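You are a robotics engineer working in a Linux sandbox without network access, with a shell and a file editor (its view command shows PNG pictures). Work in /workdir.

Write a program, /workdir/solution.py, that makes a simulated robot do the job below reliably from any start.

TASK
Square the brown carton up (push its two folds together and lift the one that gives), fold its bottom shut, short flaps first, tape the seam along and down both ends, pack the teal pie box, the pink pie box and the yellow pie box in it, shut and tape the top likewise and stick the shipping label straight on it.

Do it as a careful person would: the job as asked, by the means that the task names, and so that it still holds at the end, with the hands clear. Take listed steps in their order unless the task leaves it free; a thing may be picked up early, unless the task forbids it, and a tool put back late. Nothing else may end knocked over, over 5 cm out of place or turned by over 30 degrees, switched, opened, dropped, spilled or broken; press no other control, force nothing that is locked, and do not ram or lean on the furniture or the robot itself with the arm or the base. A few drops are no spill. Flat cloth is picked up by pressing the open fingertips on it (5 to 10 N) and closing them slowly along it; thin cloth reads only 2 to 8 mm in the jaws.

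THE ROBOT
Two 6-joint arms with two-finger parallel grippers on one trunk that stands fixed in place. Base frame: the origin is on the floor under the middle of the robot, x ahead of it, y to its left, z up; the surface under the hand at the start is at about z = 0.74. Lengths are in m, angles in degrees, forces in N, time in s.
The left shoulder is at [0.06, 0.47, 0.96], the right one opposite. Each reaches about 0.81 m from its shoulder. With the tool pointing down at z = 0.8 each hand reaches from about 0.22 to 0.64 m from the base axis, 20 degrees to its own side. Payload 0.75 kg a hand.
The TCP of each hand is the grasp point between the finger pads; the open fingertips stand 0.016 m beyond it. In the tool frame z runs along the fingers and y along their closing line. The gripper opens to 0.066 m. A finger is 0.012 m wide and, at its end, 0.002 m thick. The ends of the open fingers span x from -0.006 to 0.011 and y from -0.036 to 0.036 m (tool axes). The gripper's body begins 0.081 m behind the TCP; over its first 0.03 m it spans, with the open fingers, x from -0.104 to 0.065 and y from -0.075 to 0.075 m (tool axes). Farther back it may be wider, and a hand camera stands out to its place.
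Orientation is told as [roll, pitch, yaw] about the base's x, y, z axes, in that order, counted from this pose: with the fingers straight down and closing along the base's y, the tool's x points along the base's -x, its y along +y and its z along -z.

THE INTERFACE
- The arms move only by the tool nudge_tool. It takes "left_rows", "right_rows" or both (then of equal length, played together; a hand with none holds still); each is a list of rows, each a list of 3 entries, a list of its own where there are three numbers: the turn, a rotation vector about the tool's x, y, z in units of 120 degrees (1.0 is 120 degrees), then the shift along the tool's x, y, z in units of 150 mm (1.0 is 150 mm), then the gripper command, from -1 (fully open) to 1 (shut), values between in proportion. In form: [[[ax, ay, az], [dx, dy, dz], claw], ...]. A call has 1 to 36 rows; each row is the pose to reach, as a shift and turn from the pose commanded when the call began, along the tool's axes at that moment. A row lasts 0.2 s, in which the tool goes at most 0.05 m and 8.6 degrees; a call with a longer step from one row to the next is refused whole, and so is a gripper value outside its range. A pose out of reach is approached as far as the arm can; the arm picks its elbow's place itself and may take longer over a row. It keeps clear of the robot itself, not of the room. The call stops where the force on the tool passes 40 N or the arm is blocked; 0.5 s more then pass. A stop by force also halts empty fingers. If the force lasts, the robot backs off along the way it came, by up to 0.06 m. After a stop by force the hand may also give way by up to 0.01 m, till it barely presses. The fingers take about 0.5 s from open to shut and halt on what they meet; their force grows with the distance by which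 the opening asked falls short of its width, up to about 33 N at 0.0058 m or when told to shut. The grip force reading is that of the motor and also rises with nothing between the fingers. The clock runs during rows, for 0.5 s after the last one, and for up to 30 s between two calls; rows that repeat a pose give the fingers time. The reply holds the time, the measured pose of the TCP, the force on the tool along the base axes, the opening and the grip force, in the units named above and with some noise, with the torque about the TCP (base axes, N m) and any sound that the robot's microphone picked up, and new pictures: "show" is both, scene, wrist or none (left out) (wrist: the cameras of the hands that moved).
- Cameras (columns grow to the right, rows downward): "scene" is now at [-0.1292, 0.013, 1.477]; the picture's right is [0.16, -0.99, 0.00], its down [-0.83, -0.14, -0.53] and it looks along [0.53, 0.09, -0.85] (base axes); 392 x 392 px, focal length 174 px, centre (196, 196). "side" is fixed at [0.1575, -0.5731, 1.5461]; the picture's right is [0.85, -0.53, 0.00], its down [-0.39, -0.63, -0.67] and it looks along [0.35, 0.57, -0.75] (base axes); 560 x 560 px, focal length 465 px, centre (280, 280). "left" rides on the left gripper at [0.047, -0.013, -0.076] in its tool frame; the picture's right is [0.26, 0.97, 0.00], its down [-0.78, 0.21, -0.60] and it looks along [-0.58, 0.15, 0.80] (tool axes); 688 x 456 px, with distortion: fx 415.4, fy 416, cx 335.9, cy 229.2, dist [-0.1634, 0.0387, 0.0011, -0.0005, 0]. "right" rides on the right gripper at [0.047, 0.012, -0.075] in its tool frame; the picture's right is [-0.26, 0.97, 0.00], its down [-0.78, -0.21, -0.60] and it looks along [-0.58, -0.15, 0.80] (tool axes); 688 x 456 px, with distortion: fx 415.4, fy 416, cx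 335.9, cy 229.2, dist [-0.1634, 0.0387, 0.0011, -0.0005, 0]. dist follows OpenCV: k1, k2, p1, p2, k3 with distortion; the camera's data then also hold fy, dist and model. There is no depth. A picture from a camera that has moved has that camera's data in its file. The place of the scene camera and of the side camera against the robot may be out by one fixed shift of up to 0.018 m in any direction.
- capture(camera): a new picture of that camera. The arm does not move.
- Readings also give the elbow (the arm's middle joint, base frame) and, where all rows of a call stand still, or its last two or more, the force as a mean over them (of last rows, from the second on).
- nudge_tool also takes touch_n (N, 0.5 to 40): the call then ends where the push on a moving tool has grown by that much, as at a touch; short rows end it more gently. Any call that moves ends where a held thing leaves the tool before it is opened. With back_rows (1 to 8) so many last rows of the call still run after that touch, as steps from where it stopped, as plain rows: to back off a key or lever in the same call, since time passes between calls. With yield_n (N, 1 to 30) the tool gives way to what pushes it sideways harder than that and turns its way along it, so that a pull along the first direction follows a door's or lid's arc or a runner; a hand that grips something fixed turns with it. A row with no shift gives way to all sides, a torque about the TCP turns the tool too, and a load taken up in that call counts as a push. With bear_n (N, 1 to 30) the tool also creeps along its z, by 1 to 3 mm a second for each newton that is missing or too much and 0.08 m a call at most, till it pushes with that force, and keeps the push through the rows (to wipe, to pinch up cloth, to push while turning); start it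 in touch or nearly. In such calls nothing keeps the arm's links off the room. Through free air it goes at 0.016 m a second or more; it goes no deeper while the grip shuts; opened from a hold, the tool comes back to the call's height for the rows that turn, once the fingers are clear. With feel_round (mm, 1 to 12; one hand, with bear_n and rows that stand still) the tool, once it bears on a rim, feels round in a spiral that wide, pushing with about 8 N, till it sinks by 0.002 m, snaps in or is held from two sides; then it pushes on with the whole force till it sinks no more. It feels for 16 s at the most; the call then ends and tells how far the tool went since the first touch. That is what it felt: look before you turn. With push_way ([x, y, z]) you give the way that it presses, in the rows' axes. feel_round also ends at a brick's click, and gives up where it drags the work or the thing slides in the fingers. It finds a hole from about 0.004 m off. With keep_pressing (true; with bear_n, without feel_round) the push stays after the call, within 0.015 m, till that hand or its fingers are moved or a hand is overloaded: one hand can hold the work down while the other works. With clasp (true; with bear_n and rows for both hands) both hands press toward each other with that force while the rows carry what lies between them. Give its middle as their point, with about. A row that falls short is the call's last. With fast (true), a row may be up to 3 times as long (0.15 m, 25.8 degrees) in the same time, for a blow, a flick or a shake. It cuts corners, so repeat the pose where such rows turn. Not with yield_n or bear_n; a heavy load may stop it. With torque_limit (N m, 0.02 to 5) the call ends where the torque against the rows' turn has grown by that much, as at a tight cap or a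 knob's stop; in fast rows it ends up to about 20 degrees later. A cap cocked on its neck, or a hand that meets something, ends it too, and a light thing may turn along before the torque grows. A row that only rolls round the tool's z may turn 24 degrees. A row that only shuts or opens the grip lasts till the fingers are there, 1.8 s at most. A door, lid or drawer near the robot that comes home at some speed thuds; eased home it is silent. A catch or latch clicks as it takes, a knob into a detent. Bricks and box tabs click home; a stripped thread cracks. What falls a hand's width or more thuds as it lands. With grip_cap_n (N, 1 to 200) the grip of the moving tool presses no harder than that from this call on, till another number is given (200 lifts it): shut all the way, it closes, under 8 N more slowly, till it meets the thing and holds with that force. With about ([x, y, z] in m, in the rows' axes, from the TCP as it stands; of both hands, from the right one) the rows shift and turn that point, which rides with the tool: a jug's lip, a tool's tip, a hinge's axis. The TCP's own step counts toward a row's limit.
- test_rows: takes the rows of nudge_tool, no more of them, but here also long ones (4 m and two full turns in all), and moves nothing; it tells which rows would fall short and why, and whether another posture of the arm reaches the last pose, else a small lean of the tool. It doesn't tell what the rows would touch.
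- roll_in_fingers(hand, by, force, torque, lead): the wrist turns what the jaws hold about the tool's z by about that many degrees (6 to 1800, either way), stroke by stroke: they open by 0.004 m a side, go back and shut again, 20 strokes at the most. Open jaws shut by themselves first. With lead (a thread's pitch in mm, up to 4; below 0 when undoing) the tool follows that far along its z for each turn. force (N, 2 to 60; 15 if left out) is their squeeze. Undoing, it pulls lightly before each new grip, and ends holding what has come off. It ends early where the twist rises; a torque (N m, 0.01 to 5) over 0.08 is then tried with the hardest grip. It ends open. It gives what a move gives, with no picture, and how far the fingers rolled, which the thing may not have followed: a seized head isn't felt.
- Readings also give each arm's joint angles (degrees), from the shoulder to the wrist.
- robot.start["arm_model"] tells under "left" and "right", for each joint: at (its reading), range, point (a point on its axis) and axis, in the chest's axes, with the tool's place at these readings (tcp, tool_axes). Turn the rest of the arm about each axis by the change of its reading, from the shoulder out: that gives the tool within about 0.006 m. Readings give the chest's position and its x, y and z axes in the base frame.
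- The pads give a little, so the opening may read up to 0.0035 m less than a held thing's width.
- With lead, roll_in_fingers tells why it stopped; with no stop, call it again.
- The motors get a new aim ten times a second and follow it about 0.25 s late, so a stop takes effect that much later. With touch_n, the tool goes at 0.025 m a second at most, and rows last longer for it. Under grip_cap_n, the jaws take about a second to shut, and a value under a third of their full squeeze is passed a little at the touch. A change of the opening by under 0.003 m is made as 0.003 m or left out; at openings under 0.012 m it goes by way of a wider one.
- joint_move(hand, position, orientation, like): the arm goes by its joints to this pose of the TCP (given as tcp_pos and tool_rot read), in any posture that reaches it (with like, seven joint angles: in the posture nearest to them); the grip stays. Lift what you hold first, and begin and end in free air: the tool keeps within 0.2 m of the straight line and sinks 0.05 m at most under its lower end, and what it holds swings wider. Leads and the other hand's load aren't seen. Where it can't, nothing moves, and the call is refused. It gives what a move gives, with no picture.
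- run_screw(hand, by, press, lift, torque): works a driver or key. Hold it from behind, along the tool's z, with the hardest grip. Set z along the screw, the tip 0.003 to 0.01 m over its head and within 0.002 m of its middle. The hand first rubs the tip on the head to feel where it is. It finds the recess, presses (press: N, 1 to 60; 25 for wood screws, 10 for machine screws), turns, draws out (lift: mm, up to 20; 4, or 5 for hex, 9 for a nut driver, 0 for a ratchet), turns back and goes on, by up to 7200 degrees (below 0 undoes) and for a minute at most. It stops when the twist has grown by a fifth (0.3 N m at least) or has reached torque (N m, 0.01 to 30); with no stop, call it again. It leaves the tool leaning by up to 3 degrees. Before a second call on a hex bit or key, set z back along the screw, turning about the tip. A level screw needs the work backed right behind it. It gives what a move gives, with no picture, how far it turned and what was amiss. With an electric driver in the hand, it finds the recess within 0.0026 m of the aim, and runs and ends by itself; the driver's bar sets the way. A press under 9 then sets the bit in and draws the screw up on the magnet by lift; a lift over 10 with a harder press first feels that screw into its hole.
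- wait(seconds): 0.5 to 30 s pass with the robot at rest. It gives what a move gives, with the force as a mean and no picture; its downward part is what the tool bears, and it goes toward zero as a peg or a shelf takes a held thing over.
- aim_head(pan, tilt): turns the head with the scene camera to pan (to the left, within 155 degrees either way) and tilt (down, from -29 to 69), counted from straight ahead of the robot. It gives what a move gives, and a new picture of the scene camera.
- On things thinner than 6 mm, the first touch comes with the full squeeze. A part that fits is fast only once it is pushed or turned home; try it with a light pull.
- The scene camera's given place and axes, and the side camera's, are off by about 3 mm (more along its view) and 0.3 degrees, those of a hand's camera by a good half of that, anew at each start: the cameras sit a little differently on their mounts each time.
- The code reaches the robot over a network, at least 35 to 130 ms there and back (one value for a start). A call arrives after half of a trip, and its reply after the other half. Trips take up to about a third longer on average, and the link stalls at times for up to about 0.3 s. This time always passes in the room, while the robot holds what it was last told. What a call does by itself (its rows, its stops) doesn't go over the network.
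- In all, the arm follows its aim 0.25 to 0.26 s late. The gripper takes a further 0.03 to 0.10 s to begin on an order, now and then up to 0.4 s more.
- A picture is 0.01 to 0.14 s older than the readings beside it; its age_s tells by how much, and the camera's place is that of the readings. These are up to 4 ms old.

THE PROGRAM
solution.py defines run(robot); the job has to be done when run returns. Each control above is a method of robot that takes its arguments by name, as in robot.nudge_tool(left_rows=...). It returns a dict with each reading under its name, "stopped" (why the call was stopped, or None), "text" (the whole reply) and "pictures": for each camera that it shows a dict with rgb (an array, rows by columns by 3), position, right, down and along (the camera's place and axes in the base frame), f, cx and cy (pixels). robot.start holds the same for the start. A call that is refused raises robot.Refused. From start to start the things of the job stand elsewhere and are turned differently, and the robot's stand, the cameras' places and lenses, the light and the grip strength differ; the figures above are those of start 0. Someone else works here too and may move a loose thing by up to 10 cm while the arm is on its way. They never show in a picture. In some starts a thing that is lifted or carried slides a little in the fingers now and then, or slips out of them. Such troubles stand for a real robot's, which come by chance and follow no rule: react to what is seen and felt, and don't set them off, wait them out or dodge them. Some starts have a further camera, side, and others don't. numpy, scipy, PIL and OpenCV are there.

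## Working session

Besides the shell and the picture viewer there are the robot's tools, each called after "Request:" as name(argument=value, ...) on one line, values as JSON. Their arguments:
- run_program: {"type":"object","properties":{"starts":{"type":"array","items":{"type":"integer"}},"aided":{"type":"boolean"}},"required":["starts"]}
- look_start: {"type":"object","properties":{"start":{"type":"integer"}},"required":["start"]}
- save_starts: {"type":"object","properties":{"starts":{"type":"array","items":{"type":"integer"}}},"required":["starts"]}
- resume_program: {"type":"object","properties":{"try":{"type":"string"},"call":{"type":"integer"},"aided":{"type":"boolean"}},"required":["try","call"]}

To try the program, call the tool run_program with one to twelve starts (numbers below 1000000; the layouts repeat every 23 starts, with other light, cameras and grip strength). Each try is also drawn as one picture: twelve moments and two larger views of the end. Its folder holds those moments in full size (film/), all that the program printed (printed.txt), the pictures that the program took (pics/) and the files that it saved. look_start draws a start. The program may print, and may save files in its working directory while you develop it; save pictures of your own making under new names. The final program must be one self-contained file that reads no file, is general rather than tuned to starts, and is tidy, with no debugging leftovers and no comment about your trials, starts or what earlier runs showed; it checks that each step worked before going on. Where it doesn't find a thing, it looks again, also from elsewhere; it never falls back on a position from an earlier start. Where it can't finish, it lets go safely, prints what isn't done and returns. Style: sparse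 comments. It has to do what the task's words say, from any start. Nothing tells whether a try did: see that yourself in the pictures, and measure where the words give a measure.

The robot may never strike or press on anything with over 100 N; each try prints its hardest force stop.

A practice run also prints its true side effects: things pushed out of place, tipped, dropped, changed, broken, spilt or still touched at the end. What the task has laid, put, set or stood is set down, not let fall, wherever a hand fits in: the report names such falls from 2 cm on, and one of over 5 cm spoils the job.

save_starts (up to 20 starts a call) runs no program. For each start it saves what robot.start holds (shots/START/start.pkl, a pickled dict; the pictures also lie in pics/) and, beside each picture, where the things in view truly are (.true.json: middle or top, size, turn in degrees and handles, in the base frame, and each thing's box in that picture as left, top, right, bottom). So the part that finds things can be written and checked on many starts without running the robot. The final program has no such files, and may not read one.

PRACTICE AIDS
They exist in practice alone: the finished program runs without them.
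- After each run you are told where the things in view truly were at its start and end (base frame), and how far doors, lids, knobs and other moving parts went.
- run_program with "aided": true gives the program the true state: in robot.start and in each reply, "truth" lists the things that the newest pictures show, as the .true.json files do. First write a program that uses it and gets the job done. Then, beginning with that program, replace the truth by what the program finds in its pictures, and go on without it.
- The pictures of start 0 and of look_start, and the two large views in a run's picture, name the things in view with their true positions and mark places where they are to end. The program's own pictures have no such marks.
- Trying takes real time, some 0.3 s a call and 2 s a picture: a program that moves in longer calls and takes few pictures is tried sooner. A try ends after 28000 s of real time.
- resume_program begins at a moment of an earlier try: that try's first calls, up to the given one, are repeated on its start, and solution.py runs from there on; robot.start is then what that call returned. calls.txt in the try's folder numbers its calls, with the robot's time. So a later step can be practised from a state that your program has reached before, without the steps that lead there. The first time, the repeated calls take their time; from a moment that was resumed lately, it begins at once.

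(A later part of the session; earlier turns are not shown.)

```bash
cd /workdir && wc -l src/*.py && cat b.sh lg.sh mv.sh && cat dev/r.py && cat src/j_tape.py
```

```text
   203 src/a_base.py
   273 src/b_motion.py
   307 src/c_vision.py
    89 src/d_carton.py
    86 src/e_things.py
   125 src/f_bot.py
   211 src/g_survey.py
   241 src/h_square.py
   229 src/i_fold.py
   192 src/j_tape.py
   203 src/k_pack.py
   101 src/l_label.py
    49 src/m_main.py
  2309 total
#!/bin/sh
# b.sh MAIN [dry starts...] : dev build
cd /workdir; m=$1; shift; cat src/*.py dev/hooks.py dev/m2.py $m > solution.py; python3 -m py_compile solution.py && [ -n "$1" ] && python3 dev/dry2.py "$@" 2>&1 | tail -60; true
#!/bin/sh
# lg.sh RUN[_startS] [regex] [tail] [width]
case $1 in *_*) D=/workdir/runs/$1;; *) D=$(ls -d /workdir/runs/$1*);; esac
for d in $D; do echo "== ${d##*/}"; grep -E "${2:-.}" $d/log.txt | grep -v -E "^c[0-9]+ +(fit|KEEP|misfit 0.0)" | sed 's/  */ /g; s/\[ /[/g; s/ 1.00$//; s/ | exp[^|]*|/ |/; s/ -\?0\.[0-9][0-9] / 0 /g; s/ -\?0\.[0-9][0-9] / 0 /g; s/stopped in row/row/; s/; the commanded.*now[a-z ]*//' | tail -${3:-30} | cut -c1-${4:-170}; done
#!/bin/sh
# mv.sh RUN from to : compact moves
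python3 - "$@" <<'P'
import sys,re,glob
d=glob.glob('/workdir/runs/%s*'%sys.argv[1])[0]; a,b=int(sys.argv[2]),int(sys.argv[3])
for l in open(d+'/moves.txt'):
    n=int(l.split()[0])
    if a<=n<=b:
        ln=re.findall(r'\d+',l[l.index('['):l.index(']')]); r=l[l.index(']')+1:]
        r=re.sub(r'F\[(.*?)\]',lambda m:'F'+','.join('%.0f'%float(x) for x in m[1].split(',')),r); r=re.sub(r'\[(.*?)\]',lambda m:','.join('%.0f'%(1e3*float(x)) for x in m[1].split(',')),r); r=re.sub(r'w0\.0(\d\d)(\d)',lambda m:'w%d'%round(int(m[1]+m[2])/10),r)
        if len(sys.argv)<5: r=re.sub(r' q\S+','',r)
        print(n,'L'+([x for x in ln if int(x)>1050] or ln or ['?'])[-1],r.strip())
P
def run(robot): stages(Bot(Spy(robot)))
# ---------------------------------------------------------------- taping

ROLLER = 0.012


class Grip:
    """How the gun sits in the right hand: the fingers' pitch, and the TCP's place along and over the handle."""

    def __init__(self, pitch=42, along=-0.184, over=-0.006):
        self.values = pitch, along, over
        self.R, self.p = from_rpy((0, -pitch, 0)) @ about(Z, 180), np.array([along, 0.033, over])

    def parts(self, aim):
        axes = aim.R @ self.R.T
        return gun_parts(aim.p - axes @ self.p, axes.T)

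    def load(self, hand):
        outline = np.concatenate([*gun_parts(ZERO, np.eye(3)), box((-ROLLER, ROLLER), (-ROLLER, 0.03), (-0.026, 0.026))])
        hand.carry(4.5, (outline - self.p) @ self.R, ([-0.13, 0.045, 0] - self.p) @ self.R, -self.p @ self.R)

    def rolling(self, carton, along, height, lean, F=ZERO):
        """The roller's middle over the seam, with the handle leaning ahead."""
        forward, ahead = -Z * cos(lean) - carton.a * sin(lean), carton.a * cos(lean) - Z * sin(lean)
        axes = np.column_stack([forward, -ahead, -carton.far])
        return Aim(carton.at(along, 0, height) + axes @ self.p, axes @ self.R, 0, F)


def on_handle(gun, roll, lean, along=-0.183, over=-0.007):
    axes = about(Z, gun[2])
    R = axes @ about(X, roll) @ from_rpy((0, -lean, 0)) @ about(Z, 180)
    return Aim(np.r_[gun[:2], GUN_LEVEL] + axes @ [along, 0.033, over], R, 0.04)


def handle_tilts(bot, gun):
    """The fingers' tilts across and along the handle that keep the wrist off its limits and its straight posture."""
    def merit(tilts):
        aim = on_handle(gun, *tilts)
        ease = bot.right.ease([aim.back(by) for by in (0.08, 0.04, 0)] + [aim.up(by) for by in (0.04, 0.08, 0.12)])
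        return min(ease, 0.46) - 0.003 * tilts[0] + 0.004 * tilts[1]

    return max(((roll, lean) for roll in (-12, -6, 0, 6, 12) for lean in (25, 20, 15, 10)), key=merit)


def holds_gun(bot):
    return bot.right.w == 0 and 0.017 < bot.right.width < 0.032


def take_gun(bot):
    for _ in range(3):
        find_gun(bot)
        tilts = handle_tilts(bot, bot.gun)
        aim = on_handle(bot.gun, *tilts)
        bot.travel('right', aim.back(0.1).opened(0.066), [aim.back(0.05), aim, aim.up(0.04), aim.up(0.08), aim.up(0.12)])
        closer = fit(lying_gun, bot.gun, (0.006, 0.006, 2), [bot.view('right')], BROWN, (0.012, 0.006, 0.003))
        if closer.match > 0.4:
            bot.gun = closer.values
            break
    else:
        raise Trouble('the tape gun was not seen from close by')
    aim = on_handle(bot.gun, *tilts)
    bot.go(right=aim.back(0.05))
    bot.go(step=0.015, hold=1, right=aim)
    bot.settle('right', within=0.002)
    bot.grip('right', 0, 4, grip_cap_n=200)
    need(holds_gun(bot), 'the fingers missed the handle of the tape gun')
    if bot.gun_home is None:
        bot.gun_home = bot.gun
    del bot.things['gun']
    Grip().load(bot.right)
    bot.go(step=0.012, hold=2, right=bot.right.aim.up(0.12))


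def measure_grip(bot):
    """The gun swings in the fingers as it is lifted; the cameras tell where it has come to rest."""
    views = [bot.view('right'), bot.view('scene')]
    views[0].hidden *= 0
    found = fit(lambda values: Grip(*values).parts(bot.right.now), Grip().values, (8, 0.008, 0.006), views, RED,
                (0.03, 0.015, 0.008, 0.004, 0.002))
    need(found.match > 0.35 and 22 < found.values[0] < 66, 'the tape gun sits badly in the fingers')
    return Grip(*found.values)


def return_gun(bot, grip=Grip()):
    """Lays the gun where it was taken from; it comes down nose first and levels itself in the fingers."""
    hand, home = bot.right, bot.gun_home
    if not holds_gun(bot):
        return bot.release('right')
    roll, lean = handle_tilts(bot, home)
    aim = on_handle(home, roll, lean + 3, *grip.values[1:]).opened(0)
    bot.travel('right', aim.up(0.13), [aim.up(0.08), aim.up(0.04), aim, aim.back(0.04), aim.back(0.08)])
    bot.go(step=0.02, right=aim.up(0.1))
    hand.weight = 2
    bot.go(step=0.008, right=aim.up(0.02))
    hand.carry()
    bot.go(step=0.005, hold=1, right=aim.up(0.003))
    bot.grip('right', 0.04)
    bot.go(right=hand.aim.back(0.08))
    bot.gun, bot.gun_home, bot.things['gun'] = home, None, gun_blocks(home)


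def fetch_gun(bot, tries=3):
    """Brings the gun over the carton while the left hand stays where it is; returns how it sits in the fingers."""
    course = [Grip().rolling(bot.carton, *key)
              for key in ((-0.14, 0.035, -15), (-0.12, -0.05, -15), (0, 0.015, 10), (0.12, -0.05, 60))]
    holding = bot.left.aim
    try:
        take_gun(bot)
        bot.travel('right', course[0], course)
        bot.settle('right', limit=0.03)
        return measure_grip(bot)
    except Trouble as trouble:
        return_gun(bot)
        need(tries > 1, str(trouble))
        bot.go(left=holding)
        return fetch_gun(bot, tries - 1)


def steadying(carton, down=0.0):
    return tip(carton.at(0.03, 0.058, 0.005), leaning(48, carton.yaw + 102, True), 0.05, -down * Z)


def run_tape(bot, grip):
    """Rolls up one end, along the seam and down the other end; the corners are rounded in the air."""
    carton = bot.carton
    wall, top = LONG / 2 + BOARD + ROLLER, BOARD / 2 + ROLLER

    def roller(along, height, lean, F=ZERO):
        return grip.rolling(carton, along, height, lean, F)

    bot.go(right=roller(-wall - 0.02, 0.035, -15))
    bot.go(right=roller(-wall - 0.014, -0.064, -15))
    bot.settle('right', limit=0.03)
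    [inward] = bot.touch(right=roller(-wall, -0.064, -15, 3 * carton.a))
    bot.go(step=0.005, right=roller(-wall, -0.008, -15, 3 * carton.a).moved(inward))
    bot.go(hold=1, right=roller(-wall - 0.006, -0.008, -15))
    bot.go(step=0.008, right=roller(-wall - 0.006, top + 0.014, -15))
    bot.go(step=0.008, right=roller(-0.097, top + 0.012, -15))
    bot.settle('right', limit=0.03)
    [down] = bot.touch(right=roller(-0.097, top, -15, -5 * Z))
    force = 0.4 * carton.a - 5.3 * Z
    bot.go(step=0.006, right=roller(-0.06, top, -15, force).moved(down))
    bot.go(step=0.006, turn=3, right=roller(0, top, 10, force).moved(down))
    bot.withdraw(0.015, left=0.015 * Z)
    bot.go(left=steadying(carton).up(0.03))
    bot.go(left=steadying(carton))
    bot.go(hold=1, left=steadying(carton, 8))
    bot.go(step=0.006, hold=1, right=roller(0.098, top, 10, force).moved(down))
    bot.go(right=roller(0.1, top + 0.008, 10).moved(down))
    bot.go(step=0.008, turn=5, right=roller(wall + 0.014, top + 0.006, 58).moved(down))
    bot.go(step=0.008, right=roller(wall + 0.013, -0.01, 60).moved(down))
    bot.settle('right', limit=0.03)
    [inward] = bot.touch(right=roller(wall, -0.011, 60, -3 * carton.a).moved(down))
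    bot.go(step=0.005, hold=1, right=roller(wall, -0.053, 60, -3 * carton.a - 0.5 * Z).moved(down + inward))
    bot.go(right=roller(wall + 0.004, -0.053, 60).moved(down))
    away = (0.004, -0.053, 60), (0.015, -0.056, 55), (0.03, -0.056, 40), (0.055, -0.04, 30), (0.07, 0, 25), (0.07, 0.04, 25), (0.04, 0.09, 20)
    bot.follow(right=sweep_of(lambda out, *rest: roller(wall + out, *rest), away, 0.01, 3))
    bot.withdraw(0.03, left=0.02 * Z)
    bot.go(left=bot.left.aim.moved(0.06 * Z + 0.12 * heading(carton.yaw - 60)), right=roller(0.05, 0.13, 10))


def taped(bot):
    """Looks whether the tape holds the flaps and runs along the whole seam and down both ends."""
    views = look(bot, *HANDS)
    carton = bot.carton
    if not carton.shut:
        return False
    bot.face('right', carton.at(-LONG / 2, 0, -0.03), 0.25, 70, 32)
    views.append(bot.view('right'))
    spots = [(carton.at(along, 0, BOARD / 2), Z) for along in np.linspace(-0.093, 0.093, 19)]
    spots += [(carton.at(end * (LONG / 2 + BOARD), 0, -down), end * carton.a)
              for end in (-1, 1) for down in (0.014, 0.028, 0.042)]
    return all(any(view.stripe(TAPE, *spot, carton.far) for view in views) for spot in spots)


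def shut_and_tape(bot):
    if not bot.carton.shut:
        shut_long_flaps(bot)
    elif taped(bot):
        return
    else:
        hold_flaps(bot)
        look(bot, 'right')
    grip = fetch_gun(bot)
    grip.load(bot.right)
    try:
        still_there(bot)
        run_tape(bot, grip)
    finally:
        return_gun(bot, grip)
    need(taped(bot), 'the tape is not complete')
```

```bash
cd /workdir && cat src/a_*.py src/b_*.py
```

```text
"""Squares up a flat carton, tapes its bottom, packs three pie boxes, tapes its top and labels it.

Lengths are in metres, forces in newtons, joint angles in radians and all other angles in degrees.
"""
from contextlib import suppress
from dataclasses import dataclass, field, replace
from functools import partial
from itertools import product

import cv2
import numpy as np
from scipy.ndimage import binary_fill_holes
from scipy.spatial.transform import Rotation

HANDS = ('left', 'right')
X, Y, Z = np.eye(3)
ZERO = np.zeros(3)
TABLE = 0.74
TIP = 0.017


class Trouble(Exception):
    """A step did not turn out as it should."""


def need(condition, what):
    if not condition:
        raise Trouble(what)


def sin(a):
    return np.sin(np.radians(a))


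def cos(a):
    return np.cos(np.radians(a))


def norm(v):
    return float(np.linalg.norm(v))


def unit(v):
    return np.asarray(v, float) / norm(v)


def heading(a):
    return np.array([cos(a), sin(a), 0.0])


def bearing(v):
    return float(np.degrees(np.arctan2(v[1], v[0])))


def nearest(angle, to, period=360):
    return to + (angle - to + period / 2) % period - period / 2


def rot(vector):
    return cv2.Rodrigues(np.asarray(vector, float))[0]


def rotvec(R):
    return Rotation.from_matrix(R).as_rotvec()


def about(axis, angle):
    return rot(axis * np.radians(angle))


def frame(z, y):
    z = unit(z)
    y = unit(y - z * (y @ z))
    return np.column_stack([np.cross(y, z), y, z])


def from_rpy(angles):
    return Rotation.from_euler('xyz', angles, degrees=True).as_matrix() * [-1, 1, -1]


def to_rpy(R):
    return Rotation.from_matrix(R * [-1, 1, -1]).as_euler('xyz', degrees=True)


def leaning(tilt, toward, across=False, flip=1):
    """Fingers tilted from straight down toward a heading; the jaws close in that plane or across it."""
    d = heading(toward)
    jaws = np.cross(Z, d) if across else d * cos(tilt) + Z * sin(tilt)
    return frame(d * sin(tilt) - Z * cos(tilt), flip * jaws)


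@dataclass(frozen=True)
class Aim:
    """Where a hand is to be: TCP, tool axes, opening (None keeps it) and the force it exerts."""
    p: np.ndarray
    R: np.ndarray
    w: float = None
    F: np.ndarray = field(default_factory=lambda: ZERO)

    def moved(self, by):
        return replace(self, p=self.p + by)

    def up(self, by):
        return self.moved(Z * by)

    def back(self, by):
        return self.moved(-self.R[:, 2] * by)

    def opened(self, w):
        return replace(self, w=w)

    def pushing(self, F=ZERO):
        return replace(self, F=np.asarray(F, float))


def tip(p, R, w=None, F=ZERO, x=0.0, y=0.0):
    """The aim that puts the point (x, y) of the fingertips' plane at p."""
    return Aim(p - R @ [x, y, TIP], R, w, F)


def sweep_of(pose, keys, step=0.02, turn=5):
    """Samples pose(*key) between the keys; pose gives an aim or a tuple of aims."""
    out = []
    for k0, k1 in zip(keys, keys[1:]):
        k0, k1 = np.array(k0, float), np.array(k1, float)
        ends = zip(np.atleast_1d(pose(*k0)), np.atleast_1d(pose(*k1)))
        n = 1 + int(max(max(norm(a.p - b.p) / step, np.degrees(norm(rotvec(a.R.T @ b.R))) / turn) for a, b in ends))
        out += [pose(*k) for k in np.linspace(k0, k1, n + 1)[1:]]
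    return out


# ---------------------------------------------------------------- arms

def spin(t):
    c, s = np.cos(t), np.sin(t)
    return np.array([[c, -s, 0], [s, c, 0], [0, 0, 1]])


def bend(t):
    c, s = np.cos(t), np.sin(t)
    return np.array([[c, 0, s], [0, 1, 0], [-s, 0, c]])


def six(values):
    return np.radians(np.delete(values, 2, axis=0))


class Arm:
    """Kinematics of one six-joint arm; base is the tilt of its mounting."""
    UPPER = np.array([0.05955, 0, 0.3])
    FORE = 0.3
    HAND = 0.1998

    def __init__(self, model, chest):
        self.range = six(model['range'])
        self.sense = np.sign(model['axis'][0][2])
        self.shoulder, self.base = np.add(model['point'][1], chest), np.eye(3)

    def chain(self, q):
        """TCP, tool axes, elbow and wrist."""
        upper = self.base @ spin(self.sense * q[0]) @ bend(q[1])
        elbow = self.shoulder + upper @ self.UPPER
        fore = upper @ bend(q[2])
        wrist = elbow + fore[:, 2] * self.FORE
        R = fore @ spin(self.sense * q[3]) @ bend(q[4]) @ spin(self.sense * q[5])
        return wrist + R[:, 2] * self.HAND, R, elbow, wrist

    def pose(self, q):
        return self.chain(q)[:2]

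    def axes(self, q):
        """Each joint's axis and a point on it."""
        _, R, elbow, wrist = self.chain(q)
        s = self.sense
        waist = self.base @ spin(s * q[0])
        fore = waist @ bend(q[1] + q[2]) @ spin(s * q[3])
        return (np.array([s * waist[:, 2], waist[:, 1], waist[:, 1], s * fore[:, 2], fore[:, 1], s * R[:, 2]]),
                np.array([self.shoulder, self.shoulder, elbow, wrist, wrist, wrist]))

    def solve(self, p, R, near):
        """The joints nearest to near, and their margin to the limits (below 0 when out of reach)."""
        d = (p - R[:, 2] * self.HAND - self.shoulder) @ self.base
        upper, crook = norm(self.UPPER), np.arctan2(self.UPPER[0], self.UPPER[2])
        c = (d @ d - upper ** 2 - self.FORE ** 2) / (2 * upper * self.FORE)
        e = np.arccos(np.clip(c, -1, 0.988))
        waist = np.arctan2(d[1], d[0])
        q2 = np.arctan2(norm(d[:2]), d[2]) - np.arctan2(self.FORE * np.sin(e), upper + self.FORE * np.cos(e)) - crook
        W = (self.base @ spin(waist) @ bend(q2 + e + crook)).T @ R
        options = []
        for f in (1, -1):
            q4, q5 = np.arctan2(f * W[1, 2], f * W[0, 2]), f * np.arccos(np.clip(W[2, 2], -1, 1))
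            V = (spin(q4) @ bend(q5)).T @ W
            q = np.array([waist, q2, e + crook, q4, q5, np.arctan2(V[1, 0], V[0, 0])])
            q[[0, 3, 5]] *= self.sense
            q[[3, 5]] = nearest(q[[3, 5]], near[[3, 5]], 2 * np.pi)
            options.append(q)
        q = min(options, key=lambda q: abs(q - near)[3:].sum())
        return q, min(self.room(q).min(), e if c < 0.988 else 5 * (0.988 - c))

    def room(self, q):
        return np.minimum(q - self.range[:, 0], self.range[:, 1] - q)


def lattice(*spans):
    axes = [np.linspace(a, b, 2 + int((b - a) / 0.018)) for a, b in spans]
    return np.stack(np.meshgrid(*axes), -1).reshape(-1, 3)


FINGER = np.concatenate([lattice(x, y, (z, z)) for x, y, z in [
    ((-0.004, 0.006), (0, 0.002), TIP), ((-0.01, 0.011), (0, 0.008), 0.002), ((-0.016, 0.017), (0, 0.014), -0.014),
    ((-0.022, 0.022), (0.003, 0.02), -0.03), ((-0.028, 0.028), (0.006, 0.027), -0.045),
    ((-0.028, 0.028), (0.006, 0.027), -0.06)]])
FINGER = np.unique(FINGER, axis=0)
GRIPPER = [lattice((-0.022, 0.022), (-0.076, 0.076), (-0.096, -0.072)),
           lattice((0.035, 0.058), (-0.033, 0.033), (-0.09, -0.068)),
           lattice((-0.12, -0.04), (-0.024, 0.024), (-0.135, -0.095))]


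def gripper_points(aim):
    finger = FINGER + Y * aim.w / 2
    return aim.p + np.concatenate([finger, finger * [1, -1, 1], *GRIPPER]) @ aim.R.T


class Hand:
    """One arm's state, its calibration and the sag and friction that its commands make up for."""
    STIFFNESS = np.array([50, 143, 166, 30, 37, 20.0])
    SLACK = np.radians([0.16, 0.33, 0.27, 0.13, 0.14, 0.12])

    def __init__(self, name, start):
        self.name = name
        self.arm, self.nominal = (Arm(start['arm_model'][name], start['chest position']) for _ in range(2))
        self.offset, self.mount = np.zeros(6), np.zeros(6)
        self.way, self.bias = np.zeros(6), np.zeros(6)
        self.w, self.F, self.firm, self.lost = 0.066, ZERO, False, True
        self.carry()
        self.read(start)
        self.halt()
        picture, (p, R) = start['pictures'][name], self.told
        self.eye = R.T @ (picture['position'] - p)
        self.gaze = R.T @ unit(picture['along'] - 0.18 * np.asarray(picture['down']))

    def carry(self, weight=0.0, load=np.zeros((0, 3)), centre=ZERO, point=ZERO):
        """Sets the load's weight and, in tool axes, its outline, its centre and the point that pushes."""
        self.weight, self.load, self.centre, self.point = weight, load, centre, point

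    def read(self, reply):
        self.told = np.array(reply[self.name + '_tcp_pos']), from_rpy(reply[self.name + '_tool_rot'])
        self.reading = six(reply[self.name + '_joint angles'])
        if abs(self.reading[4]) > 0.26:
            self.reading = self.nominal.solve(*self.told, self.reading)[0]
        self.width = reply[self.name + '_width']

    @property
    def joints(self):
        return self.reading + self.offset

    @property
    def now(self):
        return Aim(*self.arm.pose(self.joints), self.width)

    @property
    def tip(self):
        return self.now.back(-TIP).p

    @property
    def aim(self):
        return Aim(*self.arm.pose(self.q), self.w, self.F)

    def give(self, q, F):
        """How far the joints give under the arm's uncompensated weight, the load and the force F."""
        p, R, elbow, wrist = self.arm.chain(q)
        axes, points = self.arm.axes(q)
        shoulder = self.arm.shoulder
        loads = [(shoulder + 0.88 * (elbow - shoulder), 3.25 * Z, 2), (elbow + 0.62 * (wrist - elbow), 3.05 * Z, 3),
                 (wrist + 0.45 * (p - wrist), 2.22 * Z, 6), (p + R @ self.point, F, 6),
                 (p + R @ self.centre, self.weight * Z, 6)]
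        torque = sum((np.cross(at - points, f) * axes).sum(1) * (np.arange(6) < n) for at, f, n in loads)
        return torque / self.STIFFNESS

    def order(self):
        """The joint command that brings the arm to rest at self.q."""
        give = self.give(self.q, self.F)
        if self.firm and abs(give[0]) > 0.002:
            self.way[0] = np.sign(give[0])
        return self.q - self.offset + give + 0.95 * (self.SLACK + 0.42 * abs(give)) * self.way + self.bias

    def advance(self, q, w, F):
        self.bias = self.bias * np.exp(-abs(q - self.q).max() / 0.25)
        self.way = np.clip(self.way + (q - self.q) / 0.002, -1, 1)
        self.q, self.w, self.F = q, self.w if w is None else w, F

    def halt(self):
        self.q, self.F, self.lost = self.joints, ZERO, True
        self.way, self.bias = np.zeros(6), np.zeros(6)
        self.sent = self.nominal.pose(self.reading + self.give(self.q, ZERO))

    def leeway(self, q, aims):
        """How far the wrist stays from its limits and from its straight posture on the way through the aims."""
        least = self.arm.room(q)[3:].min()
        for aim in aims:
            q = self.arm.solve(aim.p, aim.R, q)[0]
            least = min(least, self.arm.room(q)[3:].min(), 2 * abs(q[4]), 2.6 - abs(q[3]))
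        return least

    def posture(self, aim, then=()):
        """The joints for an aim that are near the present ones and leave room for the aims that follow."""
        options = []
        for wrist in [(a, b, c) for a in (-1.5, 0, 1.5) for b in (-1, 1) for c in (-2, 0, 2)]:
            q = self.arm.solve(aim.p, aim.R, np.r_[ZERO, wrist])[0]
            if not any(np.allclose(q, other) for other in options):
                options.append(q)
        return min(options, key=lambda q: abs(q - self.q).sum() + 30 * max(0, 0.4 - self.leeway(q, then))
                   + 2 * max(0, abs(q[3]) - 1.6))

    def ease(self, aims):
        return self.leeway(self.posture(aims[0], aims), aims)

    def reaches(self, aim, margin=0.1):
        return self.arm.solve(aim.p, aim.R, self.posture(aim))[1] > margin

    def viewing(self, target, turn, tilt, roll, distance):
        """The aim from which the camera sees the target; turn counts from the shoulder's line to it."""
        R = leaning(tilt, bearing(target - self.arm.shoulder) + turn, True) @ about(Z, roll)
        return Aim(target - R @ (self.eye + self.gaze * distance), R, 0.066)

    def balls(self, q=None):
        """Centres and radii of balls that fill the arm and its load."""
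        p, R, elbow, wrist = self.arm.chain(self.joints if q is None else q)
        tool = np.r_[gripper_points(Aim(p, R, self.width if q is None else self.w)), p + self.load @ R.T]
        links = np.r_[np.linspace(p - 0.13 * R[:, 2], wrist, 4), np.linspace(wrist, elbow, 9),
                      np.linspace(elbow, self.arm.shoulder, 7)]
        return np.r_[tool, links], np.r_[np.zeros(len(tool)), np.full(len(links), 0.042)]

    def bodies(self):
        """The arm as convex sets of points."""
        p, R, elbow, wrist = self.arm.chain(self.joints)
        finger, cube = FINGER + Y * self.width / 2, lattice(*[(-0.008, 0.008)] * 3) * 5
        ends = p - 0.13 * R[:, 2], wrist, elbow, self.arm.shoulder
        return ([p + part @ R.T for part in (finger, finger * [1, -1, 1], *GRIPPER)]
                + [np.concatenate(np.linspace(a + cube, b + cube, 6)) for a, b in zip(ends, ends[1:])])


class Mover:
    """Turns aims into rows for the robot."""

    def __init__(self, robot):
        self.robot = robot
        self.hands = {name: Hand(name, robot.start) for name in HANDS}
        self.left, self.right = self.hands['left'], self.hands['right']

    def call(self, control, **arguments):
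        try:
            reply = getattr(self.robot, control)(**arguments)
        except self.robot.Refused as refusal:
            raise Trouble('a move was refused: %s' % refusal)
        stopped = reply.get('stopped')
        for hand in self.hands.values():
            hand.read(reply)
            if stopped:
                hand.halt()
        need(not stopped, 'a move was stopped: %s' % stopped)

    def run(self, paths, **options):
        """Plays lists of (joints, opening, force), one list for each hand that moves."""
        length = max(map(len, paths.values()))
        orders = {}
        for name, path in paths.items():
            hand = self.hands[name]
            orders[name] = [np.r_[hand.nominal.solve(*hand.sent, hand.q)[0], hand.w]]
            for item in path + path[-1:] * (length - len(path)):
                hand.advance(*item)
                orders[name].append(np.r_[hand.order(), hand.w])
        rows = [row for i in range(length) for row in self.split({n: o[i:i + 2] for n, o in orders.items()})]
        try:
            for first in range(0, len(rows), 36):
                self.send(rows[first:first + 36], options)
        except Trouble:
            for name in paths:
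                self.hands[name].halt()
            raise

    def split(self, steps):
        """Cuts one step of the joints into rows that are short enough."""
        count = 1 + int(max(abs(b - a).max() for a, b in steps.values()) / 0.25)
        while True:
            poses = {name: [(*self.hands[name].nominal.pose(v[:6]), b[6]) for v in np.linspace(a, b, count + 1)]
                     for name, (a, b) in steps.items()}
            if all(norm(u[0] - v[0]) < 0.048 and norm(rotvec(u[1].T @ v[1])) < 0.145
                   for path in poses.values() for u, v in zip(path, path[1:])):
                return [{name: path[i + 1] for name, path in poses.items()} for i in range(count)]
            count += 1

    def send(self, rows, options):
        arguments = {}
        for name in rows[0]:
            p0, R0 = self.hands[name].sent
            arguments[name + '_rows'] = [
                [(np.degrees(rotvec(R0.T @ R)) / 120).tolist(), (R0.T @ (p - p0) / 0.15).tolist(),
                 float(np.clip(1 - w / 0.033, -1, 1))] for p, R, w in (row[name] for row in rows)]
            self.hands[name].sent = rows[-1][name][:2]
        self.call('nudge_tool', **arguments, **options)

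    def follow(self, options=None, **paths):
        """Plays lists of aims."""
        joints = {}
        for name, path in paths.items():
            arm, q = self.hands[name].arm, self.hands[name].q
            joints[name] = []
            for aim in path:
                q, margin = arm.solve(aim.p, aim.R, q)
                need(margin > -1, 'the %s hand cannot reach its place' % name)
                joints[name].append((q, aim.w, aim.F))
        self.run(joints, **(options or {}))

    def go(self, step=0.035, turn=7, hold=0, options=None, **aims):
        """Straight lines to the aims, with the forces ramped gently."""
        starts = {name: self.hands[name].aim for name in aims}
        count = 1
        for name, b in aims.items():
            a = starts[name]
            count = max(count, norm(b.p - a.p) / step, np.degrees(norm(rotvec(a.R.T @ b.R))) / turn,
                        norm(b.F - a.F) / (2 if norm(b.F) < 7 else 1.2))
        shares = np.r_[np.linspace(0, 1, int(np.ceil(count)) + 1)[1:], np.ones(hold)]
        paths = {}
        for name, b in aims.items():
            a = starts[name]
            w = rotvec(a.R.T @ b.R)
            paths[name] = [Aim(a.p + (b.p - a.p) * k, a.R @ rot(w * k), b.w, a.F + (b.F - a.F) * k) for k in shares]
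        self.follow(options, **paths)

    def swing(self, hand, q, w=None):
        """Goes straight by the joints; rows cannot pass the wrist's straight posture, so short jumps do that."""
        path = np.linspace(hand.q, q, 3 + int(abs(q - hand.q).max() / 0.12))
        first = last = 0
        if hand.q[4] * q[4] < 0:
            straight = np.flatnonzero(abs(path[:, 4]) < 0.25)
            first, last = straight[0], straight[-1]
        if first:
            self.run({hand.name: [(v, None, ZERO) for v in path[1:first + 1]]})
        for i in range(last, first, -6)[::-1]:
            self.jump(hand, path[i])
        if last < len(path) - 1:
            self.run({hand.name: [(path[i], w if i >= len(path) - 3 else None, ZERO) for i in range(last + 1, len(path))]})

    def jump(self, hand, q):
        """A move by the joints that also passes the wrist's straight posture and sets the command anew."""
        hand.advance(q, None, ZERO)
        order = hand.order()
        p, R = hand.nominal.pose(order)
        try:
            self.call('joint_move', hand=hand.name, position=p.tolist(), orientation=to_rpy(R).tolist(),
                      like=np.insert(np.degrees(order), 2, 0).tolist())
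        except Trouble:
            hand.halt()
            raise
        hand.sent, hand.lost = (p, R), False

    def settle(self, *names, within=0.0015, tries=3, limit=0.014):
        """Corrects what friction has left of a free move."""
        for _ in range(tries):
            misses = {hand: norm(hand.now.p - hand.aim.p) for hand in map(self.hands.get, names)}
            need(max(misses.values()) < limit, 'a hand met something on its way')
            off = [hand for hand, miss in misses.items() if miss > within]
            if not off:
                return
            for hand in off:
                error = hand.q - hand.joints
                large = abs(error) > 0.0015
                hand.bias = hand.bias + error * large * (hand.way * np.sign(error) > 0.9)
                hand.way = np.where(large, np.sign(error), hand.way)
            self.run({hand.name: [(hand.q, hand.w, hand.F)] * 2 for hand in off})

    def grip(self, name, w, hold=2, **options):
        self.go(hold=hold, options=options, **{name: self.hands[name].aim.opened(w)})
```

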